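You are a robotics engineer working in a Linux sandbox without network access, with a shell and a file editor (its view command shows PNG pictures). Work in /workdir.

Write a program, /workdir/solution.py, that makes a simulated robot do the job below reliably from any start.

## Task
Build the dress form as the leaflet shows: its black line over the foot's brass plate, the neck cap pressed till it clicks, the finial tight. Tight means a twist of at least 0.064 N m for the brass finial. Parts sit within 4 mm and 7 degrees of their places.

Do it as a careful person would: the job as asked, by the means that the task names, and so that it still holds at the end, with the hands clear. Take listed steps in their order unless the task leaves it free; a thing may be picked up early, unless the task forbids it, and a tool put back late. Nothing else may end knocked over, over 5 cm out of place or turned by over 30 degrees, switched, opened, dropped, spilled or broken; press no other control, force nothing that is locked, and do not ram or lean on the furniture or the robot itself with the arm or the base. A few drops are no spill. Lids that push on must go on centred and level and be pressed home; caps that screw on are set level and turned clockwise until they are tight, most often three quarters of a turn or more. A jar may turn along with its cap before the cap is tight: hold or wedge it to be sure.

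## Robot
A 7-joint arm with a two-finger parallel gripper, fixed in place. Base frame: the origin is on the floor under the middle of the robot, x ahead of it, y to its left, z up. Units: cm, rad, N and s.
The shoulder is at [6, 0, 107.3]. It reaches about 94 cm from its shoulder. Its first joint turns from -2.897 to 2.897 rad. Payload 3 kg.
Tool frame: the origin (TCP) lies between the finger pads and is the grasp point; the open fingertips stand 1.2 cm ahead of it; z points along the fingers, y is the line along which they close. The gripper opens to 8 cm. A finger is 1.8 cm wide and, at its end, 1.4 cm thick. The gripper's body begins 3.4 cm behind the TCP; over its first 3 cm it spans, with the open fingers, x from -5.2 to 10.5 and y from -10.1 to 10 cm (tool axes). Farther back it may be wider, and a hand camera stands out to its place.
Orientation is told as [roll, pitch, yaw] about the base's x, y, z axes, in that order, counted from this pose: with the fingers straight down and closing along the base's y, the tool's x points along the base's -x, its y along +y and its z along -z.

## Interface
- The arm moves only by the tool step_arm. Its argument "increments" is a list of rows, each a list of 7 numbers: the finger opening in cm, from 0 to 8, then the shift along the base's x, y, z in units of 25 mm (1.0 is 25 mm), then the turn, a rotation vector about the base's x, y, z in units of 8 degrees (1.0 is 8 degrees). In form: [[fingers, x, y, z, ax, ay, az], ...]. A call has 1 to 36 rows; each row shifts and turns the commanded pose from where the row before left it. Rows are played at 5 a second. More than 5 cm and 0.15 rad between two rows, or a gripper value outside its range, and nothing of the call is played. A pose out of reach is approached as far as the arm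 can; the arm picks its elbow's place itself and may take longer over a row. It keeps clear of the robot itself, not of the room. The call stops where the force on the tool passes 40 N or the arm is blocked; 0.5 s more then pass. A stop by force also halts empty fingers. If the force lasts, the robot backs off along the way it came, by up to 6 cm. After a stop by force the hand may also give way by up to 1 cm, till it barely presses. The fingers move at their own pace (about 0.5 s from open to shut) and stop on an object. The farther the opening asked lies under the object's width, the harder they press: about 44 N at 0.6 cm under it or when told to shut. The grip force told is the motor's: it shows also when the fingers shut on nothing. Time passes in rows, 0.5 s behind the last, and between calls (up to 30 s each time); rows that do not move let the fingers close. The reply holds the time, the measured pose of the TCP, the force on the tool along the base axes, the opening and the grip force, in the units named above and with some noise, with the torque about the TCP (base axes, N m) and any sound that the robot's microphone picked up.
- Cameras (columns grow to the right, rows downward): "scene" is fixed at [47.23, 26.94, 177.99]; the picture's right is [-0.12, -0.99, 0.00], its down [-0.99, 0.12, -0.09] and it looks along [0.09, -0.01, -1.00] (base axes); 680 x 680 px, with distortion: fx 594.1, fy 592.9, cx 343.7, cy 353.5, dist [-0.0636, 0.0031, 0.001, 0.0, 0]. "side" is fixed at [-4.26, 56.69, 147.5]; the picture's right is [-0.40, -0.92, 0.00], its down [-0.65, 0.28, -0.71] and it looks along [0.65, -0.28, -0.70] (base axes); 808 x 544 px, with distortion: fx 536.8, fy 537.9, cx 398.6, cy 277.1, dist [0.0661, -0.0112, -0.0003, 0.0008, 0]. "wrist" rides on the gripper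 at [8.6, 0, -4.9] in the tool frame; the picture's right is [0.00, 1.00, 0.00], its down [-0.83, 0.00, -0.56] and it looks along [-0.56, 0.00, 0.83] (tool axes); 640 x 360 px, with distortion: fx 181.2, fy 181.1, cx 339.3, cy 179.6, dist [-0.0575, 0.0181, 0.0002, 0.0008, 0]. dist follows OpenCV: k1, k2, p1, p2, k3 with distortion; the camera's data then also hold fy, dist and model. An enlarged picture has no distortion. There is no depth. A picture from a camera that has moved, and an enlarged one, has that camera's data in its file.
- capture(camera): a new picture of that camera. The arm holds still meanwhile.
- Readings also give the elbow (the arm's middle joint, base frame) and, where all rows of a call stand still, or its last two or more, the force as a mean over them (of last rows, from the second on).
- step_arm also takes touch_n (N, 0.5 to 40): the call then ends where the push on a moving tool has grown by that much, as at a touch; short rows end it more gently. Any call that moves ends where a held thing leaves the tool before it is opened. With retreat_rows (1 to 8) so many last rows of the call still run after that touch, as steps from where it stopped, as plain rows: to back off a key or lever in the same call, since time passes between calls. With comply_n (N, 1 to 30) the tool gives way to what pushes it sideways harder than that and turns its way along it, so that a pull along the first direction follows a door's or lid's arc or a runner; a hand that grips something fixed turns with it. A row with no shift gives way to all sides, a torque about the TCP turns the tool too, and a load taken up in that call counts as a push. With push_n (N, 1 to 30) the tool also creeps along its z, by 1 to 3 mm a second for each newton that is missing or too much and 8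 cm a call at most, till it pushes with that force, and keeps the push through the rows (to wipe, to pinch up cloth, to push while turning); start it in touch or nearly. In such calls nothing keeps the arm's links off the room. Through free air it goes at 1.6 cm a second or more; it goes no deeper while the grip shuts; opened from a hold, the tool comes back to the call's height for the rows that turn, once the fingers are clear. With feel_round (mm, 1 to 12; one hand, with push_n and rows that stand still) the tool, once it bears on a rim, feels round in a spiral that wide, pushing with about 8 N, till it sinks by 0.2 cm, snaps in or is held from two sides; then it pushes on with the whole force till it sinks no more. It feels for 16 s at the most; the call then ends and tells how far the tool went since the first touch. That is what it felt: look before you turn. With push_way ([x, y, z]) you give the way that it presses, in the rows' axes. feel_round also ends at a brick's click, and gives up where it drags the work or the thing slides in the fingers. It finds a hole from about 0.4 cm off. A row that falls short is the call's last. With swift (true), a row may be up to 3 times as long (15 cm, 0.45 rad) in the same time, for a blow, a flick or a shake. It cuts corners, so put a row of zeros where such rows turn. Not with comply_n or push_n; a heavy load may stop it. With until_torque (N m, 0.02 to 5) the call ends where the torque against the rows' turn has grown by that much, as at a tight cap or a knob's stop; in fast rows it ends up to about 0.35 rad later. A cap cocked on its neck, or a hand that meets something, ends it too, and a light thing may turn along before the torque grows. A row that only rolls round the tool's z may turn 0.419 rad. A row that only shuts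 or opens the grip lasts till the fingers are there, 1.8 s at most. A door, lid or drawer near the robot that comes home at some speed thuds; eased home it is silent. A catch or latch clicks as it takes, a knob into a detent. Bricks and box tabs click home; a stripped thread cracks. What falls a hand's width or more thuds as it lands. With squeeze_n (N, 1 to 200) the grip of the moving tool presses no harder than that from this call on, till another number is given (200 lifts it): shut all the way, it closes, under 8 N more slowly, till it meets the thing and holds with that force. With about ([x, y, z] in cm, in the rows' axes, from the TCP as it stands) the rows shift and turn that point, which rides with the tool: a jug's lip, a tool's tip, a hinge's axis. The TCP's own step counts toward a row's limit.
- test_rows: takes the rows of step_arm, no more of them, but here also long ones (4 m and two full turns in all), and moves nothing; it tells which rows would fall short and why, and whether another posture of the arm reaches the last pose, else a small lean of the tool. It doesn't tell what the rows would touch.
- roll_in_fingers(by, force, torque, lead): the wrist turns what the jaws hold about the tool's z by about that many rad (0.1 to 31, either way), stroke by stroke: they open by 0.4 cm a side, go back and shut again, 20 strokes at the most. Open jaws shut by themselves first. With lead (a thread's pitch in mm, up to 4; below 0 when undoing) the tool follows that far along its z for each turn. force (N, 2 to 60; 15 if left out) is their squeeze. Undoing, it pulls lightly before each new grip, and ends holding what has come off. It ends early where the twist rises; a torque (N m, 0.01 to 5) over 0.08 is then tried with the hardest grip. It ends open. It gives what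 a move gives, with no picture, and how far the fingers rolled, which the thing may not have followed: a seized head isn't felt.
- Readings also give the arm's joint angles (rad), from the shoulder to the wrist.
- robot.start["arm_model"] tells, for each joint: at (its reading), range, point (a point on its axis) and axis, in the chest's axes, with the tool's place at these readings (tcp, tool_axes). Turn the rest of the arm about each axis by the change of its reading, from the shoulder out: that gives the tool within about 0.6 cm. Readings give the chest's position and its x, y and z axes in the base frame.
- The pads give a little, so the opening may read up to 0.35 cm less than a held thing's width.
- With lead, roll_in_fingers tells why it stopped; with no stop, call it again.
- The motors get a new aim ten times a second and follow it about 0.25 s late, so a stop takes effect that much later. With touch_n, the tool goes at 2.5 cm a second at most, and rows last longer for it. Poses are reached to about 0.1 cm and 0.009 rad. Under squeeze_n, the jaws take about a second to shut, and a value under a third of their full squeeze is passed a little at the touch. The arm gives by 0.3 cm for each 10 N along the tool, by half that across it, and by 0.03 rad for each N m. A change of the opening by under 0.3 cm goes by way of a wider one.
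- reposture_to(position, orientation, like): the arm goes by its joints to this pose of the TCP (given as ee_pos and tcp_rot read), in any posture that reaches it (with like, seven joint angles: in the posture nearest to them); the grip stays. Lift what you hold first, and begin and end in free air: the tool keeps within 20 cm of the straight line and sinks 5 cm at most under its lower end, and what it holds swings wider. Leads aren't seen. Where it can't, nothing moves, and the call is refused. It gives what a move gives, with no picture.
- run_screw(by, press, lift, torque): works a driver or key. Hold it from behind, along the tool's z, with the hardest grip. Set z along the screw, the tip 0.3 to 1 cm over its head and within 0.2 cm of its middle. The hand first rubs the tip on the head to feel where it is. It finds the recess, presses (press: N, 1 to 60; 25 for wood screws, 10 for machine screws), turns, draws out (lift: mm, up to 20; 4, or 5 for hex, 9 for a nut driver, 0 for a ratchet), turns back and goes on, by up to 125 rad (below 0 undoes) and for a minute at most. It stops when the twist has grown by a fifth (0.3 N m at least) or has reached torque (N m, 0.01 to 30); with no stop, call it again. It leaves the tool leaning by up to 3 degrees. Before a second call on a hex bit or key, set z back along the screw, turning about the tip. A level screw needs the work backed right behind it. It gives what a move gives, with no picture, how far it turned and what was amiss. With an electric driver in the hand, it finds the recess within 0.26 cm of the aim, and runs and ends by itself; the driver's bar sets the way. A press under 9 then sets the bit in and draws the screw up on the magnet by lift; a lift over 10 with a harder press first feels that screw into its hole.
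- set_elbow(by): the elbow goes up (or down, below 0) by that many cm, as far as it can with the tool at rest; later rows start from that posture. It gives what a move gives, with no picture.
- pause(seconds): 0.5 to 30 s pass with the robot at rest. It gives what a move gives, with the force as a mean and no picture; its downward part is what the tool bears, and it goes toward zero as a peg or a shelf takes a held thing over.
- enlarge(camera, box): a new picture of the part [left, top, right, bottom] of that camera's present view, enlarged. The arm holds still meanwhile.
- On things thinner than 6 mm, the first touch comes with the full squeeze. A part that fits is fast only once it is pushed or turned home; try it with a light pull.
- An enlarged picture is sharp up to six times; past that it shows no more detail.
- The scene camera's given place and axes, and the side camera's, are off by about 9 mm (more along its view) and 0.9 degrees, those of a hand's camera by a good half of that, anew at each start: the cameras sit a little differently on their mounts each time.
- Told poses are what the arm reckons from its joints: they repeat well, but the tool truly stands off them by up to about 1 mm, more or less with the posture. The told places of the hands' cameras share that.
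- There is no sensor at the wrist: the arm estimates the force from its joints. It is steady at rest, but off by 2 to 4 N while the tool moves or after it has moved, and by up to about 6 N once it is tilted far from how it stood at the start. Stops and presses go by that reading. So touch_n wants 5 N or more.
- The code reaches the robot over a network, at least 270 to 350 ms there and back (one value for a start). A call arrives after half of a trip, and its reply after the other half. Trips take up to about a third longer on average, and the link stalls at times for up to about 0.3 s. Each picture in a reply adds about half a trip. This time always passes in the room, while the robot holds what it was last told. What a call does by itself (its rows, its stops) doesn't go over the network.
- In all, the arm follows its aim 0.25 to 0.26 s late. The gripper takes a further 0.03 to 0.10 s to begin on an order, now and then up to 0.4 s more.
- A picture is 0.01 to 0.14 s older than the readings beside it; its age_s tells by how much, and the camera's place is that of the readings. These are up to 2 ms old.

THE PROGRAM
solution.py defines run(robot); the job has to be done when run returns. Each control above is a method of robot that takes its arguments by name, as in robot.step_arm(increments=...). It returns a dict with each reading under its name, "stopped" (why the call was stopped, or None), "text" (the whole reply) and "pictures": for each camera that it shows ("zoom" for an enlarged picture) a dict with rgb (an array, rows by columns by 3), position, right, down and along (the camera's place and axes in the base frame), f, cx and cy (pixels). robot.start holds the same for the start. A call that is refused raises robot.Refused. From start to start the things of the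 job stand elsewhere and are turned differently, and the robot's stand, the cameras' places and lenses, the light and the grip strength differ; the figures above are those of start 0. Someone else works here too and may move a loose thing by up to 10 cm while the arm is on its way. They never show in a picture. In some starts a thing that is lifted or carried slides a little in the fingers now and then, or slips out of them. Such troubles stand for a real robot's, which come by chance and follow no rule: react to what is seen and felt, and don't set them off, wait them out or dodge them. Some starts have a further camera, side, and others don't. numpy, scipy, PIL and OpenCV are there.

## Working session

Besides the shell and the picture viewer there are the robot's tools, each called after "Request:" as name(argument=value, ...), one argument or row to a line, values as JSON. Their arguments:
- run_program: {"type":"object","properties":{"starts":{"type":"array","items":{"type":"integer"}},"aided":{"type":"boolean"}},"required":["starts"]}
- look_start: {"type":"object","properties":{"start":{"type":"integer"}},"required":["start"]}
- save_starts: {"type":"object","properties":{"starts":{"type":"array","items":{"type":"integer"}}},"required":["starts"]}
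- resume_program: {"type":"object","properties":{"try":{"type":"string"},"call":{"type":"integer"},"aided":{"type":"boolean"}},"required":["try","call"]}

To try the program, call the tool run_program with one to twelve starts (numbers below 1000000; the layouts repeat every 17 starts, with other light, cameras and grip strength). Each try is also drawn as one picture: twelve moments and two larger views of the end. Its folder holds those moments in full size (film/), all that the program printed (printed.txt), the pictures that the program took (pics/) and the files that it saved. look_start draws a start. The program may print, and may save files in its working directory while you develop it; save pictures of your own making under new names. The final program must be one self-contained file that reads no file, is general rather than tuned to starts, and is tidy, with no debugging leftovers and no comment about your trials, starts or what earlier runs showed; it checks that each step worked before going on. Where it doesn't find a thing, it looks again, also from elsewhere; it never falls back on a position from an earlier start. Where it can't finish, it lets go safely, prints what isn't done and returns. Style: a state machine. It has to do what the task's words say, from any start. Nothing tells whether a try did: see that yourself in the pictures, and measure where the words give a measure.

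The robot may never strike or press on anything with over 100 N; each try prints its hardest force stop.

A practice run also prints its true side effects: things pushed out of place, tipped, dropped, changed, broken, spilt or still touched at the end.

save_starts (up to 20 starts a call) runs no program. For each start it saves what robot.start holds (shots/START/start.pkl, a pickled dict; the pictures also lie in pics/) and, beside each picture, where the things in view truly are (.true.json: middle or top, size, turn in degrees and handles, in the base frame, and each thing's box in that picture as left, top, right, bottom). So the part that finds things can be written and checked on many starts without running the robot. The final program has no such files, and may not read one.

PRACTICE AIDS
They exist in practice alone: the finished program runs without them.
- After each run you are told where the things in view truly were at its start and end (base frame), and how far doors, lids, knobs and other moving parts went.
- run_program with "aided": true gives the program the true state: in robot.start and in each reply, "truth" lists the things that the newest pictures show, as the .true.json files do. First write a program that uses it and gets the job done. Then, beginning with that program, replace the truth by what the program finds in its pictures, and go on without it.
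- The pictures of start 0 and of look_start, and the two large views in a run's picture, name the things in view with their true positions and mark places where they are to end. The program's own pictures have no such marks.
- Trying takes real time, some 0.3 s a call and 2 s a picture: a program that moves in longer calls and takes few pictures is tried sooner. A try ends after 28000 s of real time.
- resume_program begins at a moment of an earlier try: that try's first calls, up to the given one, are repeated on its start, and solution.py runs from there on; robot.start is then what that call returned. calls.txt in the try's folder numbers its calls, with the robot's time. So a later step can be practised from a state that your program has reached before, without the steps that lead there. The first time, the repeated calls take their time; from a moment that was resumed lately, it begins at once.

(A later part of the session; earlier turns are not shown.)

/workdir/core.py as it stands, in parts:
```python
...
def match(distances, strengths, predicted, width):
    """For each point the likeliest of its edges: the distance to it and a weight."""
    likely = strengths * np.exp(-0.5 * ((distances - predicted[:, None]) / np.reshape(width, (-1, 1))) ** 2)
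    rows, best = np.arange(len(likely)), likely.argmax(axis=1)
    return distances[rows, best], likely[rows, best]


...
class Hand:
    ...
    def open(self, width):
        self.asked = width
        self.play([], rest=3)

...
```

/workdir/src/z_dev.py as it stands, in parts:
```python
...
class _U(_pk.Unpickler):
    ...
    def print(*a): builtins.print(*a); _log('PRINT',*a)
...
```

```bash
cd /workdir && cat src/g_hand.py && sed -n 292,318p src/h_states.py && cat src/z_dev.py
```

```text
# ---------------------------------------------------------------- the hand

class Setback(Exception):
    """A step did not work out."""


class Hand:
    """The gripper on its arm, with the wrist camera."""

    def __init__(self, robot):
        self.robot, self.arm, self.asked, self.clicked = robot, Arm(robot.start), 8.0, False
        self.note(robot.start)
        self.lens = robot.capture(camera="wrist")["pictures"]["wrist"]
        self.mount = self.told_mount = inverse(self.tool) @ told_camera(self.lens)

    def note(self, reply):
        """Takes in a reply's readings and tells why its call was stopped, if it was."""
        self.tool = pose(reply["ee_pos"], Rotation.from_euler("xyz", reply["tcp_rot"]).as_matrix() @ DOWN)
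        self.opening, self.joints = reply["opening"], np.array(reply["joint angles"])
        self.listen(reply)
        return reply["stopped"]

    def listen(self, reply):
        self.clicked |= any(sound in str(reply.get("heard")) for sound in ("snap", "click"))

    def play(self, tools, rest=0, **options):
        """Goes through the poses, then rests for some rows. Tells why it was stopped, if it was."""
        steps = [np.r_[(b - a)[:3, 3] / 2.5, turn_vector(b[:3, :3] @ a[:3, :3].T) / (8 * DEG)]
                 for a, b in zip([self.tool] + tools, tools)] + [np.zeros(6)] * rest
        rows = [[float(np.clip(self.asked, 0, 8)), *step.tolist()] for step in steps]
        for first in range(0, len(rows), 36):
            stopped = self.note(self.robot.step_arm(increments=rows[first:first + 36], **options))
            if stopped:
                return stopped
        return None

    def go(self, tools):
        """Goes through the poses, and makes up for what it then lacks of the last."""
        for _ in range(3):
            stopped = self.play(tools, rest=1)
            if stopped:
                raise Setback(f"the arm was stopped: {stopped}")
            if not tools or (np.linalg.norm((self.tool - tools[-1])[:3, 3]) < 0.5 and angle_between(self.tool, tools[-1]) < 0.04):
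                return
            tools = between(self.tool, tools[-1], 1.5)
        raise Setback("the arm fell short")

    def move(self, stops, step=3.0):
        self.go(through([self.tool] + stops, step))

    def cruise(self, stops):
        """Goes through free air. The arm lets its elbow stray, so it goes in legs and sets the elbow upright between them."""
        tools = through([self.tool] + stops)
        while tools:
            count = max(self.arm.rows_upright(self.joints, tools), 1)
            self.go(tools[:count])
            tools = tools[count:]
            upright_joints = self.arm.solve([self.tool])[0][0]
            if np.abs(self.joints - upright_joints).max() > (0.1 if tools else 0.2):
                angles = Rotation.from_matrix(self.tool[:3, :3] @ DOWN).as_euler("xyz")
                with contextlib.suppress(self.robot.Refused):
                    if self.note(self.robot.reposture_to(position=self.tool[:3, 3].tolist(), orientation=angles.tolist(),
                                                         like=upright_joints.tolist())):
                        raise Setback("the arm was stopped while it set its elbow")

    def close_in(self, goal, way=EZ):
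        """Comes to a pose from one side in shrinking steps, each of which corrects the one before."""
        for length in (1.2, 0.5, 0.2, 0):
            self.move([shifted(goal, length * way)], 1.5)

    def creep(self, goal, way=EZ, step=0.12):
        """Goes slowly along a straight line that ends at the goal. Tells whether something held it back."""
        lengths = np.arange(0, (self.tool - goal)[:3, 3] @ way - step / 2, step)[::-1]
        stopped = self.play([shifted(goal, length * way) for length in lengths], touch_n=6)
        return bool(stopped or (self.tool - goal)[:3, 3] @ way > 0.3)

    def open(self, width):
        self.asked = width
        self.play([], rest=3)

    def shut(self, force):
        self.asked = 0.0
        self.play([], rest=6, squeeze_n=force)

    def press(self, force, **options):
        self.play([], rest=10, push_n=force, push_way=[0, 0, -1], **options)

    def screw(self, angle, torque):
        """Rolls what is between the fingers clockwise. Tells whether the twist rose to the torque."""
        stopped = self.note(self.robot.roll_in_fingers(by=angle, force=15, torque=torque, lead=1.0))
        self.asked = self.opening
        return "torque" in str(stopped)

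    def enlarge(self, box):
        reply = self.robot.enlarge(camera="wrist", box=[int(side) for side in box])
        self.listen(reply)
        picture = reply["pictures"]["zoom"]
        return picture, told_camera(picture) @ inverse(self.told_mount)

    def look(self, points, margin):
        """An enlarged view of these points and a margin round them."""
        local = apply(inverse(self.tool @ self.mount), points)
        depth = np.maximum(local[:, 2:], 3)
        square = ((local[:, :2] / depth) ** 2).sum(axis=1, keepdims=True).clip(max=3)
        (k1, k2), f, size = self.lens["dist"][:2], self.lens["f"], np.array(self.lens["rgb"].shape[1::-1])
        pixels = [self.lens["cx"], self.lens["cy"]] + f * local[:, :2] / depth * (1 + k1 * square + k2 * square ** 2)
        low, high = (np.clip(end, 0, size) for end in (pixels.min(axis=0), pixels.max(axis=0)))
        half = np.maximum((high - low) / 2 + f * margin / depth.mean(), size / 12)
        picture, tool = self.enlarge([*np.maximum((low + high) / 2 - half, 0), *np.minimum((low + high) / 2 + half, size)])
        view = View(picture, tool @ self.mount, tool)
        view.covers.append((Shape([Block(*block) for block in finger_blocks(self.opening, 0.9)]), tool))
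        return view


class Map:
    """Where things are: as measured closely, or as the scene camera saw them, set right by those seen both ways."""

    def __init__(self):
        self.seen, self.measured, self.pairs = {}, {}, {}

    def __contains__(self, thing):
        return thing in self.measured or thing in self.seen

    def __getitem__(self, thing):
        return self.measured[thing] if thing in self.measured else shifted(self.seen[thing], self.error(self.seen[thing]))

    def places(self, *without):
        return {thing: self[thing] for thing in {**self.seen, **self.measured} if thing not in without}

    def error(self, frame):
        """What the scene camera is off by at this pose, by the shift, turn and scale that fit the pairs best."""
        if not self.pairs:
            return np.zeros(3)
        seen, measured = np.transpose(list(self.pairs.values()))
        spread, errors = seen - seen.mean(), measured - seen
        slope = spread.conj() @ errors / (spread.conj() @ spread + 400)
        error = errors.mean() + slope * (complex(*frame[:2, 3]) - seen.mean())
        return np.array([error.real, error.imag, 0])

    def as_seen(self, frame):
        return shifted(frame, -self.error(frame))

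    def measure(self, thing, frame):
        if thing in self.seen and (not self.pairs or flat_distance(self[thing][:3, 3], frame[:3, 3]) < 1.5):
            self.pairs[thing] = [complex(*apply(place, thing.shape.middle)[:2]) for place in (self.seen[thing], frame)]
        else:
            self.seen.pop(thing, None)
        self.measured[thing] = frame

    def forget(self, thing):
        self.seen.pop(thing, None)
        self.measured.pop(thing, None)
            boards = overview.boards()
            register.update(boards if len(boards) >= sum(board in self.map for board in BOARDS) else {})
        missing = [thing for thing in [FOOT, *PARTS] if thing not in self.map]
        ruled_out = [(self.part, frame) for frame in self.false_finds]
        for thing, frame in [*self.map.places(FOOT, HOLDER, *BOARDS).items(), *ruled_out]:
            frame = self.map.as_seen(frame) if from_scene else frame
            if from_scene and thing in PARTS and thing not in [self.part, *self.built] and not overview.shows(thing, frame):
                missing.append(thing)
            else:
                overview.cross_out(thing.shape, frame)
        with_holder = HOLDER not in self.map and self.searches <= 3
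        found = overview.locate([POST_IN_HOLDER if thing is POST and with_holder else thing
                                 for thing in missing if from_scene or thing is self.part])
        if POST_IN_HOLDER in found:
            found[POST] = found.pop(POST_IN_HOLDER)
        if POST in found and not self.haunts[POST]:
            found[HOLDER] = found[POST]
        for thing, frame in found.items():
            self.map.forget(thing)
            register[thing] = frame
        if self.part not in self.map and self.haunts[self.part]:
            self.map.measured[self.part] = self.haunts[self.part].pop()
        if self.part not in self.map or (LEAFLET not in self.map and self.searches < 3):
            return State.SEEK
        return State.CALIBRATE if self.part is FOOT else State.INSPECT

    def calibrate(self):

# ================================================================ DEV ONLY
import pickle as _pk, time as _tm, base64 as _b64, os as _os
np.set_printoptions(precision=2, suppress=True, linewidth=200)
_NAMES={'dress form foot':FOOT,'pin cushion':CUSHION,'turned post':POST,'oval plate':PLATE,'hip section':HIP,'waist section':WAIST,'bust section':BUST,'shoulder section':SHOULDER,'neck cap':CAP,'brass finial':FINIAL}
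_ALL=[FOOT,*PARTS,HOLDER,LEAFLET,*BOARDS,POST_IN_HOLDER]
_D=dict(calls=0,truth={},clock=0,log=[],views=[],states={})
_RESUME=None; _LIMIT=1500; _DROPS={}
#DROPS
#RESUME
def _log(*a):
    _D['log'].append(' '.join(str(x) for x in a))
class _Robot:
    def __init__(s,r): s.r=r; s.start=r.start; s.Refused=r.Refused
    def __getattr__(s,n):
        def f(**kw):
            slip=False
            if n=='step_arm' and _D.get('drop') is not None:
                rows=kw['increments']; k=_D['drop']
                if k<len(rows)-1:
                    rows=rows[:k+3][:30]; rows=rows+[[0.]*7]*(k+3-len(rows))
                    kw['increments']=rows[:k]+[[min(_D['width']+1.2,8)]+r[1:] for r in rows[k:]]+[[min(_D['width']+1.2,8)]+[0.]*6]*2+[[0.]*7]*5; slip=True; _D['drop']=None
                else: _D['drop']=k-(len(rows)-1)
            rep=getattr(s.r,n)(**kw)
            if slip: rep=dict(rep,stopped='FORCED DROP'); _log('FORCED DROP')
            _D['calls']+=1; _D['clock']=rep.get('clock',_D['clock']); _D['reply']=rep
            for t in rep.get('truth') or []:
                if t['name'] in _NAMES: _D['truth'][_NAMES[t['name']]]=t
            opts={k:v for k,v in kw.items() if k not in('increments','box','camera','push_way','position','orientation','like')}
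            if n!='enlarge' and n!='capture' and (opts or rep.get('stopped') or rep.get('heard') or 'leant' in rep['text']):
                extra=[l for l in rep['text'].split('\n') if not l.startswith(('clock','ee_pos','tcp_rot','contact','wrist_t','opening','gripper','joint','elbow','chest','mean','truth','hardest','joints'))]
                _log('     #%d'%_D['calls'],n,opts,rep['ee_pos'],'F',rep['contact_force'],'open',rep['opening'],' | '.join(extra)[:300])
            if 'joint angles' in rep: _D['q']=rep['joint angles']; _D.setdefault('qs',[]).append((_D['calls'],rep['ee_pos'],rep['tcp_rot'],rep['joint angles'],rep['elbow'],rep['text']))
            return rep
        return f
def _err(thing,frame):
    t=_D['truth'].get(thing)
    if t is None: return ''
    c=apply(frame,(thing.shape.low+thing.shape.high)/2)
    y=wrap(thing.turns*(yaw_of(frame)-t['yaw']*DEG))/max(thing.turns,1)/DEG
    return 'err %s yaw %.1f tilt %.1f/%s'%(c-t['centre'],y,tilt_of(frame)/DEG,t['tilt'])
def _keep(tag,thing,frame,view):
    ok,jpg=cv2.imencode('.jpg',view.rgb[:,:,::-1],[1,93])
    _D['views'].append(dict(tag=tag,call=_D['calls'],thing=_ALL.index(thing),frame=frame,jpg=jpg,f=view.f,centre=view.centre,camera=view.camera,tool=view.tool,
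        covers=[([i for i,t in enumerate(_ALL) if t.shape is sh] or [(b.low,b.high) for b in sh.solids],fr) for sh,fr in view.covers],truth=_D['truth'].get(thing)))
_recognise=recognise
def recognise(thing,rough,views,reach):
    t=_tm.process_time(); s,f=_recognise(thing,rough,views,reach)
    _log('   recognise',thing.name,'%.2f'%s,support(thing.shape,f,views),'moved',(f-rough)[:3,3],_err(thing,f),'cpu %.1f'%(_tm.process_time()-t)); _keep('rec',thing,f,views[0]); return s,f
_find_form=find_form
def find_form(parts,foot,views):
    s,f=_find_form(parts,foot,views); g=f@upright(parts[-1].seat*EZ); _log('   find_form %.2f'%s,_err(parts[-1],g))
    for v in views: _keep('form',parts[-1],g,v)
    return s,f
_rightway=rightway
def rightway(thing,frame,views):
    f,m=_rightway(thing,frame,views); _log('   rightway %.2f'%m,_err(thing,f)); return f,m
_in_hand=in_hand
def in_hand(thing,expected,view):
    s,h=_in_hand(thing,expected,view); d=h@inverse(expected)
    _log('   in_hand %.2f'%s,'shift',apply(h,thing.shape.middle)-apply(expected,thing.shape.middle),'turn',turn_vector(d[:3,:3])/DEG,_err(thing,view.tool@h)); _keep('hand',thing,view.tool@h,view); return s,h
_calibrate=calibrate
def calibrate(shape,frame,views,told,mount):
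    f,m=_calibrate(shape,frame,views,told,mount); e=inverse(told)@m
    _log('   calib',e[:3,3],turn_vector(e[:3,:3])/DEG,support(shape,f,views),_err(FOOT,f)); _keep('cal',FOOT,f,views[-1]); return f,m
_fit=fit
def fit(shape,frame,views,slack,error,pivot=None):
    f=_fit(shape,frame,views,slack,error,pivot)
    import sys
    who=sys._getframe(1).f_code.co_name
    if who in('grasp','seat','turned_in_form'):
        thing=[t for t in _ALL if t.shape is shape][0]
        _log('   fit',who,thing.name,support(shape,f,views),'moved',(f-frame)[:3,3],'%.1f'%(wrap(yaw_of(f)-yaw_of(frame))/DEG),_err(thing,f))
        for v in views: _keep(who,thing,f,v)
    return f
_creep=Hand.creep
def _c(self,goal,way=EZ,step=0.12):
    a=(self.tool-goal)[:3,3]; r=_creep(self,goal,way,step); _log('   creep from',a,'to',(self.tool-goal)[:3,3],'turn',turn_vector(self.tool[:3,:3]@goal[:3,:3].T)/DEG); return r
Hand.creep=_c
_locate=Overview.locate
def _l(self,things):
    r=_locate(self,things)
    for t in things: _log('   located',t.name,*(() if t not in r else (r[t][:3,3],'tilt %.0f'%(tilt_of(r[t])/DEG),_err(POST if t is POST_IN_HOLDER else t,r[t]))))
    cv2.imwrite('overview_%d.jpg'%_D['calls'],self.view.rgb[:,:,::-1])
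    return r
Overview.locate=_l
class _P(_pk.Pickler):
    def persistent_id(s,o): return _ALL.index(o) if isinstance(o,Thing) else o.name if isinstance(o,State) else None
class _U(_pk.Unpickler):
    def persistent_load(s,i): return State[i] if isinstance(i,str) else _ALL[i]
def _dump(b,state):
    import io; f=io.BytesIO()
    d={k:v for k,v in vars(b).items() if k not in('robot','hand','arm','map','grip')}
    _P(f).dump((state.name,d,{k:v for k,v in vars(b.hand).items() if k not in('robot','lens','arm')},vars(b.hand.arm),vars(b.map),b.grip and vars(b.grip))); return f.getvalue()
_HOOKS=()
#HOOKS
def _hook(b,state):
    p=b.robot.start['pictures']['scene']['position']
    _HOOKS=[h for k,h in dict(globals()['_HOOKS']).items() if np.abs(np.array(k.split('_'),float)-p[:2]).max()<0.08]
    if 'nopress' in _HOOKS and state is State.PRESS and not _D.get('skipped'):
        _D['skipped']=True; b.fastened.add(CAP); _log('HOOK press skipped, clicked so far:',b.hand.clicked); return State.INSPECT
    if 'miss' in _HOOKS and state is State.SEAT and b.part is FINIAL and b.visits[state,FINIAL]==_D.get('missat',0):
        seats=b.seats; b.seats=lambda p:[shifted(s,0.42*EX) for s in seats(p)]; _log('HOOK finial aimed aside')
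        try: return b.step(state)
        finally: del b.seats
    if 'rebuild' in _HOOKS and state is State.PLAN and b.part is FINIAL and not _D.get('rebuilt'):
        _D['rebuilt']=True; b.awkward=[SHOULDER]; b.map.forget(CAP); b.built=b.built[:-2]; _log('HOOK rebuild'); return State.CHOOSE
    return b.step(state)
def run(robot):
    import io,traceback,builtins
    robot=_Robot(robot); global print
    def print(*a): builtins.print(*a); _log('PRINT',*a)
    if _RESUME:
        name,d,h,a,m,g=_U(io.BytesIO(_b64.b64decode(_RESUME[1]))).load()
        b=Builder.__new__(Builder); vars(b).update(d); b.robot=robot; b.hand=Hand(robot); vars(b.hand).update(h); vars(b.hand.arm).update(a); b.map=Map(); vars(b.map).update(m)
        b.grip=g and Grip(g['tool'],g['width'],g['cost']); g and vars(b.grip).update(g); vars(b).setdefault('refound',False); vars(b).setdefault('spun',False); state=State[name]; _D['calls']=_RESUME[0]+1
    else: b,state=Builder(robot),State.START
    t0=_tm.time(); _rng=np.random.default_rng(int(abs(robot.start['pictures']['scene']['position'][0])*100) if not _RESUME else 0)
    try:
        while state is not State.END and _D['calls']<_LIMIT and _tm.time()-t0<2700:
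            try: _D['states'][_D['calls']]=_dump(b,state)
            except Exception as e: _log('dump failed',e)
            q=np.array(_D.get('q',[0]*7)); dq=q-b.hand.arm.solve([b.hand.tool])[0][0]
            _log('== #%d t=%.0f real %.0f'%(_D['calls'],_D['clock'],_tm.time()-t0),state.name,b.part.name,'staging' if b.staging else '','j3 %.2f dq %.2f'%(q[2],np.abs(dq).max()),
                 'grip pitch %.0f cost %.1f%s'%(b.grip.pitch/DEG,b.grip.cost,' PINCH'*b.grip.pinch) if state is State.GRASP else 'lean %.0f'%(tilt_of(b.goal)/DEG) if state is State.PUT_ASIDE else '')
            _D['drop']=None
            if state is State.CARRY and b.visits[state,b.part]==0 and b.holding and _rng.random()<_DROPS.get(b.part.name[:3],0): _D['drop']=int(_rng.integers(0,9)); _D['width']=b.grip.width
            state=_hook(b,state)
    except Exception: print(traceback.format_exc())
    if _D['truth'] and FOOT in _D['truth']:
        F=_D['truth'][FOOT]
        _log('TRUE yaws',[(t.name[:4],round(wrap(t.turns*(v['yaw']-F['yaw'])*DEG)/t.turns/DEG)) for t,v in _D['truth'].items() if t.turns])
    open('log.txt','w').write('\n'.join(_D['log'])); _pk.dump((_D['views'],_D['states'],_D.get('qs')),open('dev.pkl','wb'))
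    print('real %.0f s, clock %.0f, calls %d'%(_tm.time()-t0,_D['clock'],_D['calls']))
```

```bash
cd /workdir && cat src/d_fit.py && grep -n "def in_hand" -A28 src/*.py && cat src/a_head.py
```

```text
# ---------------------------------------------------------------- fitting shapes to pictures

class View:
    """An undistorted picture with its camera: x to the right, y down, z along the view."""
    FAINT = 0.016

    def __init__(self, picture, camera=None, tool=None):
        self.rgb = picture["rgb"]
        self.f, self.centre = picture["f"], np.array([picture["cx"], picture["cy"]])
        self.size = np.array(self.rgb.shape[1::-1])
        self.camera, self.tool = told_camera(picture) if camera is None else camera, tool
        self.covers = []
        logs = np.log(cv2.GaussianBlur(self.rgb.astype(np.float32), (0, 0), 0.8) + 25)
        self.tones = logs @ np.float32([[1 / 3, 1.5, 0.75], [1 / 3, -1.5, 0.75], [1 / 3, 0, -1.5]])

    @property
    def eye(self):
        return self.camera[:3, 3]

    def project(self, points):
        local = (np.asarray(points, float) - self.eye) @ self.camera[:3, :3]
        return self.centre + self.f * local[..., :2] / np.maximum(local[..., 2:], 1e-3)

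    def ground(self, pixels, height):
        """Where the rays of these pixels meet a level plane."""
        local = (np.asarray(pixels, float) - self.centre) / self.f
        rays = np.concatenate([local, np.ones_like(local[..., :1])], axis=-1) @ self.camera[:3, :3].T
        return self.eye + rays * (height - self.eye[2]) / np.minimum(rays[..., 2:], -1e-3)

    def shows(self, pixels, margin=3):
        return np.all((pixels > margin) & (pixels < self.size - 1 - margin), axis=-1)

    def scale(self, point):
        """Pixels to the cm at this point."""
        return self.f / max((point - self.eye) @ self.camera[:3, 2], 1.0)

    def sample(self, image, pixels):
        pixels = np.asarray(pixels, np.float32)
        return cv2.remap(image, pixels[..., 0], pixels[..., 1], cv2.INTER_LINEAR, borderMode=cv2.BORDER_REPLICATE)

    def hidden(self, points, shape, frame):
        result = np.zeros(len(points), bool)
        for cover, place in [(shape, frame)] + self.covers:
            back = inverse(place)
            result |= cover.hides(apply(back, points), apply(back, self.eye))
        return result

    def outline(self, shape, frame, spacing=5.0):
        """The shape's visible edges, evenly spaced: points, pixels and the edges' normals in the picture.

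        Also gives their share in all the edges that face the camera.
        """
        points, normals = shape.outline(apply(inverse(frame), self.eye))
        points, normals = apply(frame, points), normals @ frame[:3, :3].T
        pixels, across = self.project(points), unit(normals @ self.camera[:3, :2])
        cells = np.floor(pixels / spacing) @ [4, 40960] + np.round(np.arctan2(*across.T) * 4 / np.pi) % 4
        spaced = np.unique(cells, return_index=True)[1]
        keep = spaced[self.shows(pixels[spaced])]
        keep = keep[~self.hidden(points[keep], shape, frame)]
        return points[keep], pixels[keep], across[keep], len(keep) / max(len(spaced), 1)

    def edges_near(self, pixels, across, width):
        """Edges met along the normals: their distances in pixels and strengths from 0 to 1, a row a point.

        Sharp edges count more than the soft ones of shadows.
        """
        reach = int(2.5 * width) + 5
        steps = np.arange(-reach, reach + 1.0)
        line = pixels[:, None] + steps[:, None] * across[:, None]
        side = 1.5 * across[:, None, ::-1] * [1, -1]
        left, middle, right = (self.sample(self.tones, line + k * side) for k in (-1, 0, 1))
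        mean = (left + middle + right) / 3
        change = (mean[:, 2:] - mean[:, :-2]) / 2
        slope = np.linalg.norm(change, axis=-1)
        slanting = np.linalg.norm((right - left)[:, 4:-4], axis=-1) / 3
        before, here, after = slope[:, 2:-4], slope[:, 3:-3], slope[:, 4:-2]
        peak = (here >= before) & (here > after) & (here > 2 * slanting)
        fraction = 0.5 * (before - after) / np.minimum(before - 2 * here + after, -1e-9)
        flanks = ((change[:, :-6] + change[:, 6:]) * change[:, 3:-3]).sum(axis=-1) / (2 * here + 1e-9)
        sharp = np.maximum(here - np.maximum(flanks, 0), 0)
        strength = sharp ** 2 / (sharp ** 2 + self.FAINT ** 2)
        return steps[4:-4] + np.where(peak, fraction, 0), np.where(peak, strength, 0)

    def motion(self, points, across, centre):
        """How far the edges move along their normals, in pixels, for each part of a twist about centre."""
        local = (points - self.eye) @ self.camera[:3, :3]
        depth = local[:, 2:]
        slopes = np.hstack([across, -(across * local[:, :2]).sum(axis=1, keepdims=True) / depth]) * self.f / depth
        slopes = slopes @ self.camera[:3, :3].T
        return np.hstack([slopes, np.cross(points - centre, slopes)])


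def told_camera(picture):
    axes = np.column_stack([picture["right"], picture["down"], picture["along"]])
    return pose(picture["position"], Rotation.from_matrix(axes).as_matrix())


def match(distances, strengths, predicted, width):
    """For each point the likeliest of its edges: the distance to it and a weight."""
    likely = strengths * np.exp(-0.5 * ((distances - predicted[:, None]) / np.reshape(width, (-1, 1))) ** 2)
    rows, best = np.arange(len(likely)), likely.argmax(axis=1)
    return distances[rows, best], likely[rows, best]


def support(shape, frame, views, tolerance=0.05, due=0.35):
    """How well each view's edges bear out this pose, from 0 to 1; less if less than the due share of it is in sight."""
    result = []
    for view in views:
        _, pixels, across, share = view.outline(shape, frame)
        width = max(tolerance * view.scale(frame[:3, 3]), 1.2)
        result.append(match(*view.edges_near(pixels, across, width), np.zeros(len(pixels)), width)[1].mean()
                      * min(share / due, 1) if len(pixels) >= 12 else 0.0)
    return np.array(result)


def narrowing_widths(view, frame, error):
    """Search widths in pixels, from one that spans this error down to the finest."""
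    scale = view.scale(frame[:3, 3])
    widest, finest = max(error * scale, 2.0), max(0.03 * scale, 1.2)
    return [*np.geomspace(widest, finest, int(np.log2(widest / finest)) + 2), finest]


def fit(shape, frame, views, slack, error, pivot=None):
    """Moves the shape, from a pose that is off by about error, till its edges meet those in the views.

    slack tells how far it may move: three lengths and three angles along and about the axes of the pivot,
    which by default are the shape's own, through its middle.
    """
    back = inverse(frame)
    pivot = frame @ pose(shape.middle) if pivot is None else pivot
    axes = np.kron(np.eye(2), pivot[:3, :3])
    stiffness = axes @ np.diag(np.asarray(slack, float) ** -2) @ axes.T
    for width in narrowing_widths(views[0], frame, error):
        centre = apply(frame @ back, pivot[:3, 3])
        found = []
        for view in views:
            points, pixels, across, _ = view.outline(shape, frame)
            if len(points):
                found.append((view.motion(points, across, centre), *view.edges_near(pixels, across, width)))
        if not found:
            break
        motion, distances, strengths = (np.concatenate(column) for column in zip(*found))
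        strayed = np.concatenate([centre - pivot[:3, 3], turn_vector((frame @ back)[:3, :3])])
        twist = np.zeros(6)
        for narrowing in (1.0, 0.85, 0.7, 0.6):
            wanted, weight = match(distances, strengths, motion @ twist, width * narrowing)
            weighted = motion.T * weight / (4 * width ** 2)
            twist = np.linalg.solve(weighted @ motion + stiffness, weighted @ wanted - stiffness @ strayed)
        frame = twisted(frame, twist, centre)
    return frame


def calibrate(shape, frame, views, told, mount):
    """Fits a level thing on the table together with the wrist camera's mount, which lies near the told one."""
    stiffness = np.array([3, 3, 0.01, 0.002, 0.002, 1] + [0.6] * 3 + [0.012] * 3) ** -2.0
    for width in narrowing_widths(views[-1], frame, 0.8) + [1.5] * 2:
        error = inverse(told) @ mount
        strayed = np.r_[0, 0, frame[2, 3] - TABLE, np.cross(EZ, frame[:3, 2]), error[:3, 3], turn_vector(error[:3, :3])]
        matrix, wanted = np.diag(stiffness), -stiffness * strayed
        for view in views:
            points, pixels, across, _ = view.outline(shape, frame)
            distances, weight = match(*view.edges_near(pixels, across, width), np.zeros(len(points)), width)
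            motion = np.hstack([view.motion(points, across, frame[:3, 3]),
                                -view.motion(points, across, view.eye) @ np.kron(np.eye(2), view.camera[:3, :3])])
            weighted = motion.T * weight / (4 * width ** 2)
            matrix, wanted = matrix + weighted @ motion, wanted + weighted @ distances
        change = np.linalg.solve(matrix, wanted)
        frame, mount = twisted(frame, change[:6], frame[:3, 3]), mount @ pose(change[6:9], turn(change[9:]))
        for view in views:
            view.camera = view.tool @ mount
    return frame, mount
src/e_find.py:238:def in_hand(thing, expected, view):
src/e_find.py-239-    """A held thing's pose in the tool's frame, with its support. It can only have slid between the pads."""
src/e_find.py-240-    def refined(frame, error):
src/e_find.py-241-        frame = fit(thing.shape, frame, [view], [0.15, 0.03, 0.2, 0.012, 0.04, 0.03], error, view.tool)
src/e_find.py-242-        return support(thing.shape, frame, [view])[0], inverse(view.tool) @ frame
src/e_find.py-243-
src/e_find.py-244-    results = [refined(view.tool @ expected, 0.15)]
src/e_find.py-245-    if results[0][0] < CONVINCING:
src/e_find.py-246-        frames = [view.tool @ pose((x, 0, z), turn(pitch * DEG * EY)) @ expected for x, z, pitch in itertools.product(
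src/e_find.py-247-            (-0.5, 0, 0.5), (-0.4, 0, 0.4, 0.8, 1.2), (-36, -27, -18, -9, 0, 9, 18, 27, 36))]
src/e_find.py-248-        frames.sort(key=lambda frame: -support(thing.shape, frame, [view], 0.15)[0])
src/e_find.py-249-        results += [(score - 0.03, held) for score, held in (refined(frame, 0.25) for frame in frames[:5])]
src/e_find.py-250-    return max(results, key=lambda item: item[0])
src/e_find.py-251-
src/e_find.py-252-
src/e_find.py-253-def plate_side(frame, views):
src/e_find.py-254-    """The foot's yaw that puts its brass plate where the views show most brass."""
src/e_find.py-255-    yaws = np.arange(0, 360, 2) * DEG
src/e_find.py-256-    face = [(x, y, z) for x in np.linspace(-1.4, 1.4, 9) for y, z in ((-3.55, 1.6), (-3.55, 2.05), (-3.45, 2.21))]
src/e_find.py-257-    points = np.array([apply(upright(frame[:3, 3], yaw), face) for yaw in yaws])
src/e_find.py-258-    brass = []
src/e_find.py-259-    for view in views:
src/e_find.py-260-        facing = unit(view.eye - frame[:3, 3]) @ np.array([heading(yaw - 90 * DEG) for yaw in yaws]).T > -0.1
src/e_find.py-261-        top = view.sample(view.tones, view.project(apply(frame, [[(x, y, 2.36) for x in (-2, 2) for y in (-2, 2)]])))
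src/e_find.py-262-        yellow = view.sample(view.tones, view.project(points))[..., 2] - np.median(top[..., 2])
src/e_find.py-263-        brass.append(facing * yellow.clip(0, 0.6).mean(axis=1))
src/e_find.py-264-    return yaws[np.sum(brass, axis=0).argmax()]
src/e_find.py-265-
src/e_find.py-266-
--
src/z_dev.py:59:def in_hand(thing,expected,view):
src/z_dev.py-60-    s,h=_in_hand(thing,expected,view); d=h@inverse(expected)
src/z_dev.py-61-    _log('   in_hand %.2f'%s,'shift',apply(h,thing.shape.middle)-apply(expected,thing.shape.middle),'turn',turn_vector(d[:3,:3])/DEG,_err(thing,view.tool@h)); _keep('hand',thing,view.tool@h,view); return s,h
src/z_dev.py-62-_calibrate=calibrate
src/z_dev.py-63-def calibrate(shape,frame,views,told,mount):
src/z_dev.py-64-    f,m=_calibrate(shape,frame,views,told,mount); e=inverse(told)@m
src/z_dev.py-65-    _log('   calib',e[:3,3],turn_vector(e[:3,:3])/DEG,support(shape,f,views),_err(FOOT,f)); _keep('cal',FOOT,f,views[-1]); return f,m
src/z_dev.py-66-_fit=fit
src/z_dev.py-67-def fit(shape,frame,views,slack,error,pivot=None):
src/z_dev.py-68-    f=_fit(shape,frame,views,slack,error,pivot)
src/z_dev.py-69-    import sys
src/z_dev.py-70-    who=sys._getframe(1).f_code.co_name
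src/z_dev.py-71-    if who in('grasp','seat','turned_in_form'):
src/z_dev.py-72-        thing=[t for t in _ALL if t.shape is shape][0]
src/z_dev.py-73-        _log('   fit',who,thing.name,support(shape,f,views),'moved',(f-frame)[:3,3],'%.1f'%(wrap(yaw_of(f)-yaw_of(frame))/DEG),_err(thing,f))
src/z_dev.py-74-        for v in views: _keep(who,thing,f,v)
src/z_dev.py-75-    return f
src/z_dev.py-76-_creep=Hand.creep
src/z_dev.py-77-def _c(self,goal,way=EZ,step=0.12):
src/z_dev.py-78-    a=(self.tool-goal)[:3,3]; r=_creep(self,goal,way,step); _log('   creep from',a,'to',(self.tool-goal)[:3,3],'turn',turn_vector(self.tool[:3,:3]@goal[:3,:3].T)/DEG); return r
src/z_dev.py-79-Hand.creep=_c
src/z_dev.py-80-_locate=Overview.locate
src/z_dev.py-81-def _l(self,things):
src/z_dev.py-82-    r=_locate(self,things)
src/z_dev.py-83-    for t in things: _log('   located',t.name,*(() if t not in r else (r[t][:3,3],'tilt %.0f'%(tilt_of(r[t])/DEG),_err(POST if t is POST_IN_HOLDER else t,r[t]))))
src/z_dev.py-84-    cv2.imwrite('overview_%d.jpg'%_D['calls'],self.view.rgb[:,:,::-1])
src/z_dev.py-85-    return r
src/z_dev.py-86-Overview.locate=_l
src/z_dev.py-87-class _P(_pk.Pickler):
"""Builds the dress form.

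Every part is found by fitting its shape to the edges in camera pictures: roughly in the scene camera,
then closely in the wrist camera. A state machine fetches the parts in the leaflet's order, seats them,
tightens the finial and turns the form back so that its black line stands over the brass plate.
Lengths are in cm, angles in rad, poses are 4 x 4 matrices in the base frame.
"""
import collections
import contextlib
import enum
import functools
import itertools

import cv2
import numpy as np
from scipy.spatial import ConvexHull, cKDTree
from scipy.spatial.transform import Rotation

DEG = np.pi / 180
EX, EY, EZ = np.eye(3)
ARM_ROOT = np.array([6.0, 0.0, 107.3])


# ---------------------------------------------------------------- poses

def unit(v):
    return v / np.maximum(np.linalg.norm(v, axis=-1, keepdims=True), 1e-12)


def wrap(angle):
    return (angle + np.pi) % (2 * np.pi) - np.pi


def turn(vector):
    return cv2.Rodrigues(np.asarray(vector, float))[0]


def turn_vector(rot):
    return Rotation.from_matrix(rot).as_rotvec()


def pose(position=(0, 0, 0), rot=np.eye(3)):
    result = np.eye(4)
    result[:3, :3], result[:3, 3] = rot, position
    return result


def upright(position, yaw=0.0):
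    return pose(position, turn(yaw * EZ))


def inverse(frame):
    return pose(-frame[:3, :3].T @ frame[:3, 3], frame[:3, :3].T)


def apply(frame, points):
    return np.asarray(points, float) @ frame[:3, :3].T + frame[:3, 3]


def shifted(frame, shift):
    return pose(frame[:3, 3] + shift, frame[:3, :3])


def twisted(frame, twist, centre):
    """The frame turned by twist[3:] about a point, then shifted by twist[:3]."""
    rot = turn(twist[3:])
    return pose(centre + rot @ (frame[:3, 3] - centre) + twist[:3], rot @ frame[:3, :3])


def yaw_of(frame):
    return np.arctan2(frame[1, 0] - frame[0, 1], frame[0, 0] + frame[1, 1])


def tilt_of(frame):
    return np.arccos(np.clip(frame[2, 2], -1, 1))


def is_down(frame):
    """Whether a thing in this pose has fallen over."""
    return tilt_of(frame) > 40 * DEG


def angle_between(a, b):
    return np.linalg.norm(turn_vector(a[:3, :3] @ b[:3, :3].T))


def heading(angle):
    return np.array([np.cos(angle), np.sin(angle), 0.0])


def azimuth_of(point):
    return np.arctan2(point[1] - ARM_ROOT[1], point[0] - ARM_ROOT[0])


def around_root(azimuth, radius, height):
    return ARM_ROOT * [1, 1, 0] + radius * heading(azimuth) + height * EZ


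def flat_distance(a, b):
    return np.hypot(a[0] - b[0], a[1] - b[1])
```

```bash
cd /workdir && ls runs | tail -60 && cat src/c_parts.py
```

```text
034_start504
034_start510
035_start512
035_start513
035_start514
035_start515
035_start516
035_start517
035_start518
035_start519
035_start520
035_start521
035_start522
035_start523
036_start524
036_start525
036_start526
036_start527
036_start528
036_start529
036_start530
036_start531
036_start532
036_start533
036_start534
036_start535
037_start527
038_start527
039_start600
039_start601
039_start602
039_start603
039_start604
039_start605
039_start606
039_start607
039_start608
039_start609
039_start610
039_start611
040_start700
040_start701
040_start702
040_start703
040_start704
040_start705
040_start706
040_start707
040_start708
040_start709
040_start710
040_start711
041_start602
041_start603
041_start604
041_start605
041_start606
041_start607
041_start700
041_start707


# ---------------------------------------------------------------- the parts
# Each part's frame lies in its underside, on the form's axis, with x along the oval and the front at -y.

TABLE = 74.0
BOARD_TOP = 0.8
OVAL = 2.3


def tenon(z, half_x=1.165, half_y=0.777, height=1.93):
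    return Block([-half_x, -half_y, z], [half_x, half_y, z + height], rooted=True)


def front_line(loft):
    """The corners of the line down the front of a loft."""
    return np.array([(0, y - b - 0.02, z) for z, _, b, y in loft.rings])


def section_shape(lofts, others):
    marks = []
    for corners, side in itertools.product(map(front_line, lofts), (-0.1, 0.1)):
        for lower, upper in zip(corners, corners[1:]):
            normal = unit(np.cross(EX, upper - lower))
            marks.append(edge_line(lower + side * EX, upper + side * EX, normal, normal))
    return Shape(lofts + others, marks)


def rim(radius, z):
    """A circle that shows from above."""
    edges = Loft([(z - 1, radius), (z, radius)], sharp=(-1,)).edges
    edges[:, 2] = EZ
    return edges


def flat_box(half_x, half_y, z):
    return np.array([[-half_x, -half_y, z], [half_x, -half_y, z], [half_x, half_y, z], [-half_x, half_y, z]])


HIP_BODY = Loft([(0, 4.60, 3.11, 0.09), (1.2, 4.67, 3.20, 0.135), (2.4, 4.66, 3.22, 0.16), (3.6, 4.345, 3.04, 0.11),
                 (4.79, 3.895, 2.75, 0.04)], power=OVAL)
WAIST_BODY = Loft([(0, 3.90, 2.755, 0.035), (0.92, 3.56, 2.53, 0), (1.84, 3.24, 2.30, -0.03), (2.76, 3.15, 2.26, -0.05),
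                   (3.68, 3.33, 2.38, -0.08), (4.6, 3.54, 2.49, -0.15)], power=OVAL)
BUST_BODY = Loft([(0, 3.55, 2.46, -0.13), (1.05, 3.85, 2.79, -0.32), (2.1, 3.96, 3.05, -0.46), (3.15, 4.20, 3.0, -0.30),
                  (4.2, 4.33, 2.81, -0.095)], power=OVAL)
SHOULDER_BODY = Loft([(0, 4.33, 2.825, -0.10), (0.8, 4.6, 2.62, 0), (1.6, 4.8, 2.39, 0.07), (2.1, 4.735, 2.16, 0.08),
                      (2.6, 4.33, 1.94, 0.09), (3.1, 3.29, 1.68, 0.10), (3.6, 1.865, 1.43, 0.09), (4.0, 1.33, 1.35, 0.045)],
                     sharp=(0,), power=OVAL)
NECK = Loft([(4.0, 1.3), (4.6, 1.31), (5.79, 1.285)], sharp=(-1,))

PINE = (-0.3, 0.07, 0.02)
WHITE, SLATE, IRON = (0.25, -0.2, -0.42), (-0.42, -0.3, -0.56), (-0.64, -0.22, -0.47)
RED, WALNUT, LINEN, BRASS = (-0.25, 0.77, 0.41), (-0.45, 0.14, 0.02), (0.08, -0.1, -0.155), (-0.5, 0.13, 0.98)


class Thing:
    """A kind of thing on the table.

    colour is told against the table's; turns is how often the shape repeats in a full turn, 0 if it is round;
    seat is its height over the foot's underside in the finished form.
    """

    def __init__(self, name, shape, colour, turns, seat=0.0):
        self.name, self.shape, self.colour = name, shape, np.float32(colour)
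        self.turns, self.seat = turns, seat
        self.line = np.concatenate([front_line(s) for s in shape.solids if s.skin is not None]) if colour is LINEN else None

    def yaws(self, rot):
        """Yaws that cover all the ways in which the thing can look in this orientation."""
        turns = self.turns if rot[2, 2] > 0.99 else 1
        return np.arange(0, 2 * np.pi / turns - 1e-6, min(1.2 / self.shape.radius, 15 * DEG)) if turns else np.zeros(1)

    def resting(self, rot, spot, height):
        """The pose with this orientation whose middle is over the spot and whose lowest point is at that height."""
        low = ((self.shape.cloud - self.shape.middle) @ rot[2]).min()
        return pose(np.array([spot[0], spot[1], height - low]) - rot @ self.shape.middle, rot)

    def lying(self):
        """The orientations, other than upright, in which the thing can rest."""
        if self not in PARTS or self is CUSHION:
            return []
        if self is POST:
            return [turn(tilt * DEG * EX) @ turn(roll * DEG * EZ) for tilt in (90, 65, 45) for roll in (0, 90)]
        count = np.arange(600) + 0.5
        ups = np.array([np.sin(b) * heading(a) + np.cos(b) * EZ for a, b in zip(2.39996 * count, np.arccos(1 - count / 300))])
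        if not self.turns:
            ups = np.array([np.sin(b) * EX + np.cos(b) * EZ for b in np.linspace(0, np.pi, 61)])
        heights = -(ups @ (self.shape.cloud - self.shape.cloud.mean(axis=0)).T).min(axis=1)
        lowest = np.where(ups @ ups.T > np.cos(20 * DEG), heights, np.inf).min(axis=1)
        ups = ups[(heights <= lowest) & (ups[:, 2] < 0.85) & ((ups[:, 1] >= 0) | (self.turns != 2))]
        return [turn(unit(np.cross(up, EZ) + 1e-9 * EY) * np.arccos(up[2])) for up in ups]

    def propped(self):
        """Orientations in which the thing may lean on another."""
        ways = range(0, 360 // (self.turns or 12), 30) if self in PARTS else []
        return [turn(tilt * DEG * heading(way * DEG)) for tilt in (45, 70, 95, 120) for way in ways]


FOOT = Thing("foot", Shape(
    [Loft([(0, 5.75), (0.46, 5.75), (1.0, 3.37)], sharp=(0,)), Loft([(1.0, 3.37), (2.36, 3.37)], sharp=(-1,)),
     Block([-1.5, -3.55, 1.45], [1.5, -2.9, 2.21])], [edge_loop(flat_box(0.61, 0.457, 2.36), EZ)]), IRON, 1)
CUSHION = Thing("pin cushion", Shape(
    [Loft([(0, 2.35), (0.34, 2.71), (0.95, 2.88), (1.48, 2.71), (1.83, 2.23)], sharp=(), bore=1.38)],
    [rim(1.02, 1.44), rim(1.38, 1.83)]), RED, 0, 2.4)
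POST = Thing("post", Shape(
    [Block([-0.576, -0.4, 0], [0.576, 0.4, 1.6]), tenon(7.8, 0.576, 0.4, 1.57),
     Loft([(1.6, 0.88), (3.77, 0.88), (4.2, 0.63), (4.7, 0.83), (5.2, 0.63), (5.63, 0.88), (7.8, 0.88)])]),
    WALNUT, 2, 0.8)
PLATE = Thing("oval plate", Shape(
    [Loft([(0, 4.42, 2.92), (0.15, 4.57, 3.08), (0.82, 4.57, 3.08), (0.97, 4.42, 2.92)], sharp=(), power=OVAL),
     tenon(0.97)]), WALNUT, 2, 8.6)
HIP = Thing("hip section", section_shape([HIP_BODY], [tenon(4.79)]), LINEN, 1, 9.55)
WAIST = Thing("waist section", section_shape([WAIST_BODY], [tenon(4.6)]), LINEN, 1, 14.33)
BUST = Thing("bust section", section_shape([BUST_BODY], [tenon(4.2)]), LINEN, 1, 18.93)
SHOULDER = Thing("shoulder section", section_shape(
    [SHOULDER_BODY, NECK], [Loft([(5.79, 0.49), (6.39, 0.49), (6.575, 0.38)], sharp=(0,))]), LINEN, 1, 23.12)
CAP = Thing("neck cap", Shape(
    [Loft([(0, 1.385), (0.57, 1.44), (1.06, 1.44), (1.41, 1.2)]), Loft([(1.41, 0.29), (2.12, 0.29), (2.3, 0.19)], sharp=(0,))]),
    WALNUT, 0, 28.9)
FINIAL = Thing("finial", Shape(
    [Loft([(0, 0.77), (0.1, 0.775), (0.5, 0.575), (0.72, 0.85), (1.21, 1.09), (1.98, 1.135), (2.58, 0.79)])]),
    BRASS, 0, 30.3)
PARTS = [CUSHION, POST, PLATE, HIP, WAIST, BUST, SHOULDER, CAP, FINIAL]

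BOARDS = [Thing("board", Shape([Block([-14.5, -14.5, 0], [14.5, 14.5, BOARD_TOP])], spacing=1.0), SLATE, 4) for _ in range(2)]
HOLDER = Thing("holder", Shape([Block([-2, -2, -0.1], [2, 2, 1.6])]), PINE, 4)
POST_IN_HOLDER = Thing("post in its holder", Shape(HOLDER.shape.solids + POST.shape.solids), PINE, 2)
LEAFLET = Thing("leaflet", Shape([Block([-21, -0.1, -15.2], [21, 0.1, 15.2])], spacing=1.5), WHITE, 1)
LEAFLET_LEAN = turn(-29.5 * DEG * EX)
POST_END_FOR_END = pose(2 * POST.shape.middle, turn(np.pi * EX))


class Hold:
    """A place to grip a part.

    widths are those along x and y, or one if it is round; floor is the fingertips' lowest height;
    swing is how many degrees the fingers may slant from the part's axis.
    """

    def __init__(self, widths, floor, swing=84, cost=0.0):
        self.widths, self.floor, self.swing, self.cost = widths, floor, swing, cost


HOLDS = {
    CUSHION: [Hold([5.7], 0.05)],
    POST: [Hold([1.15, 0.8], 7.8), Hold([1.76], 5.5, 108, cost=1.0)],
    PLATE: [Hold([2.33, 1.55], 0.97)],
    HIP: [Hold([2.33, 1.55], 4.79)],
    WAIST: [Hold([2.33, 1.55], 4.6)],
    BUST: [Hold([2.33, 1.55], 4.2)],
    SHOULDER: [Hold([2.6], 3.95)],
    CAP: [Hold([2.85], 0.0, 168)],
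    FINIAL: [Hold([2.25], 0.35, 168)],
}
ENTRY = {CUSHION: 0.3, POST: 3.5, PLATE: 1.6, HIP: 1.95, WAIST: 1.95, BUST: 1.95, SHOULDER: 1.95, CAP: 0.8, FINIAL: 0.9}
PROUD = {CAP: 0.2, FINIAL: 0.6}
```

```bash
cd /workdir && grep -n "PLAUSIBLE\b.*=\|CONVINCING.*=" src/*.py | head -3; python - <<'E'
import glob,re,collections,numpy as np
rows=collections.defaultdict(list)
for f in sorted(glob.glob('runs/0[234]*/log.txt')):
    if int(f[5:8])<26: continue
    part=state=None; L=open(f).read().split('\n')
    for i,l in enumerate(L):
        m=re.match(r'== #(\d+) t=\S+ real \S+ (\w+) ([a-z ]+?) (staging)? ?j3',l)
        if m: call,state,part,stag=m.groups()
        m=re.match(r'\s+in_hand (\S+) shift \[(.*?)\] turn \[(.*?)\](.*)',l)
        if m: rows[part].append((float(m[1]),np.array(m[2].split(),float),np.array(m[3].split(),float),f[5:17],call,state,stag,m[4]))
for p,r in rows.items():
    s=np.array([x[0] for x in r]); print(p,len(r),np.percentile(s,[0,2,5,25,50,95]).round(2))
    for x in r:
        if x[0]<0.62 or np.abs(x[2]).max()>5 or np.abs(x[1]).max()>0.3: print('    ',*x)
E
```

```text
src/e_find.py:5:CONVINCING, PLAUSIBLE = 0.68, 0.45
finial 248 [0.   0.75 0.8  0.85 0.87 0.9 ]
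     0.86 [ 0.4   0.   -0.23] [-0.05 -0.09 -0.93] 026_start176 582 PUT_ASIDE staging  err [ 0.03 -0.09 -0.16] yaw 0.0 tilt 30.1/34
     0.87 [ 0.25 -0.   -0.38] [ -0.16 -42.4   -0.57] 026_start176 585 CARRY staging  err [0.03 0.02 0.04] yaw 0.0 tilt 76.6/77
     0.56 [-0.    0.03  0.01] [-0.2   0.48 -0.54] 029_start316 319 CARRY None  
     0.1 [ 0.34 -0.   -0.03] [ -0.04 -27.03  -0.13] 035_start515 347 CARRY None  
     0.0 [ 0.   -0.01 -0.09] [-0.   -0.02 -0.  ] 035_start515 349 CARRY staging  
     0.87 [-0.36 -0.    0.08] [0.05 0.46 0.01] 035_start516 440 SEAT None  
     0.56 [ 0.19 -0.02 -0.03] [ -0.06 -35.02  -0.38] 041_start607 532 SEAT None  err [-0.24 -0.07  0.17] yaw 0.0 tilt 34.9/15
pin cushion 228 [0.56 0.75 0.76 0.79 0.81 0.86]
     0.56 [-0.09  0.    0.23] [-0.41  0.2   0.  ] 031_start408 60 SEAT None  
post 210 [0.61 0.67 0.69 0.73 0.76 0.8 ]
     0.61 [-0.1   0.09  0.29] [-0.93 -0.6   0.11] 026_start172 200 CARRY staging  err [ 0.19 -0.   -0.15] yaw -51.1 tilt 90.2/90
     0.7 [0.04 0.06 1.17] [-0.14  0.19 -0.34] 026_start172 283 CARRY None  err [ 0.03  0.01 -0.06] yaw 0.0 tilt 0.1/180
     0.72 [-0.02  0.05  1.17] [-0.59 -0.22 -0.37] 030_start186 213 SEAT None  
     0.77 [-0.12 -0.08  0.35] [ 0.15  0.11 -0.78] 036_start525 118 CARRY None  
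oval plate 201 [0.72 0.77 0.79 0.83 0.85 0.91]
     0.86 [ 0.31 -0.    0.11] [-0.35 -0.2   0.23] 030_start186 255 CARRY None  
     0.84 [-0.08  0.01  0.53] [ 0.15  0.09 -0.17] 031_start411 201 SEAT None  
     0.8 [-0.03 -0.02  0.45] [0.34 2.39 0.03] 032_start421 203 CARRY None  
     0.76 [0.09 0.01 0.57] [-0.08  0.51  0.51] 035_start523 181 SEAT None  
     0.72 [0.07 0.03 0.49] [-1.03 -0.55 -0.29] 035_start523 192 CARRY None  
hip section 215 [0.63 0.64 0.68 0.73 0.76 0.84]
     0.73 [-0.04 -0.01  0.34] [ 0.   -0.62  0.23] 026_start180 233 SEAT None  err [ 0.03  0.04 -0.05] yaw -0.1 tilt 0.8/1
     0.75 [-0.   -0.    0.31] [-0.04  0.08  0.37] 029_start317 165 SEAT None  
     0.7 [ 0.01 -0.02  0.59] [-0.02 -0.7   0.22] 031_start409 281 SEAT None  
waist section 209 [0.29 0.67 0.68 0.72 0.75 0.82]
     0.29 [ 0.61 -0.01  0.97] [ 0.01  1.92 -0.33] 026_start194 285 CARRY None  err [-0.39  0.37  2.42] yaw -0.0 tilt 1.9/0
     0.73 [ 0.   -0.01  0.56] [ 0.19 -0.25 -0.24] 026_start194 331 CARRY None  err [ 0.15 -0.02 -0.03] yaw -0.0 tilt 0.3/0
     0.31 [-0.65  0.   -0.05] [  0.14 -27.14  -0.07] 026_start196 214 CARRY None  err [-0.41  0.59  3.31] yaw 1.8 tilt 17.8/11
     0.71 [0.02 0.02 0.55] [-0.28  0.08  0.21] 031_start403 205 CARRY None  
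     0.69 [0.03 0.01 0.33] [-0.3  -0.53 -0.13] 034_start510 191 SEAT None  err [-0.01 -0.02 -0.  ] yaw 0.3 tilt 0.5/1
     0.7 [-0.23 -0.07  1.41] [0.84 4.6  1.09] 036_start529 229 CARRY None  
     0.68 [ 0.03 -0.01  0.42] [ 0.19 -0.39 -0.33] 036_start530 324 SEAT None  
     0.7 [-0.05  0.07  1.1 ] [-1.24 -0.08  0.23] 039_start603 330 SEAT None  err [-0.09 -0.11  0.05] yaw 0.1 tilt 1.2/1
bust section 205 [0.63 0.65 0.66 0.71 0.73 0.78]
     0.67 [ 0.1  -0.03  0.89] [ 0.44  1.17 -1.22] 026_start194 411 SEAT None  err [ 0.03 -0.02 -0.04] yaw 1.2 tilt 1.3/1
     0.69 [ 0.1  -0.01  0.66] [ 0.02 -0.99  0.16] 029_start323 228 SEAT None  
     0.65 [-0.28  0.03  0.7 ] [-0.16 -0.98 -0.43] 031_start403 235 CARRY None  
     0.68 [-0.01  0.03  0.37] [-0.53 -1.14  0.11] 032_start414 237 SEAT None  
     0.69 [-0.2  -0.01  0.95] [ 0.2   0.59 -0.06] 034_start502 303 CARRY None  err [ 0.    0.02 -0.14] yaw -0.3 tilt 0.9/1
     0.72 [-0.03 -0.01  0.6 ] [ 0.1  -0.42  0.81] 039_start603 371 CARRY None  err [-0.06 -0.12 -0.05] yaw -0.7 tilt 0.6/0
     0.73 [-0.04 -0.02  0.64] [ 0.22 -0.39  0.88] 041_start603 417 CARRY None  err [ 0.01  0.   -0.12] yaw -0.8 tilt 0.4/0
shoulder section 224 [0.64 0.69 0.71 0.76 0.79 0.85]
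     0.71 [-0.4   0.03  0.07] [ 0.18  2.09 -1.26] 026_start176 736 PUT_ASIDE staging  err [-0.07  0.05  0.02] yaw -0.4 tilt 9.8/10
     0.64 [ 0.01 -0.02  0.34] [-0.18  0.08 -0.75] 031_start405 390 SEAT None  
     0.74 [-0.34 -0.04  0.08] [ 0.12 -4.44  2.98] 036_start531 258 SEAT None  
     0.73 [-0.48  0.04  0.38] [-1.57  0.07  0.38] 036_start531 269 CARRY None  
neck cap 280 [0.56 0.79 0.82 0.87 0.89 0.93]
     0.88 [-0.65 -0.02  0.05] [ 0.09 11.38  0.39] 026_start176 508 SEAT None  err [-0.06 -0.06 -0.05] yaw 0.0 tilt 11.3/11
     0.56 [0.04 0.01 0.  ] [-0.08  0.23 -0.1 ] 032_start423 303 CARRY None  
```

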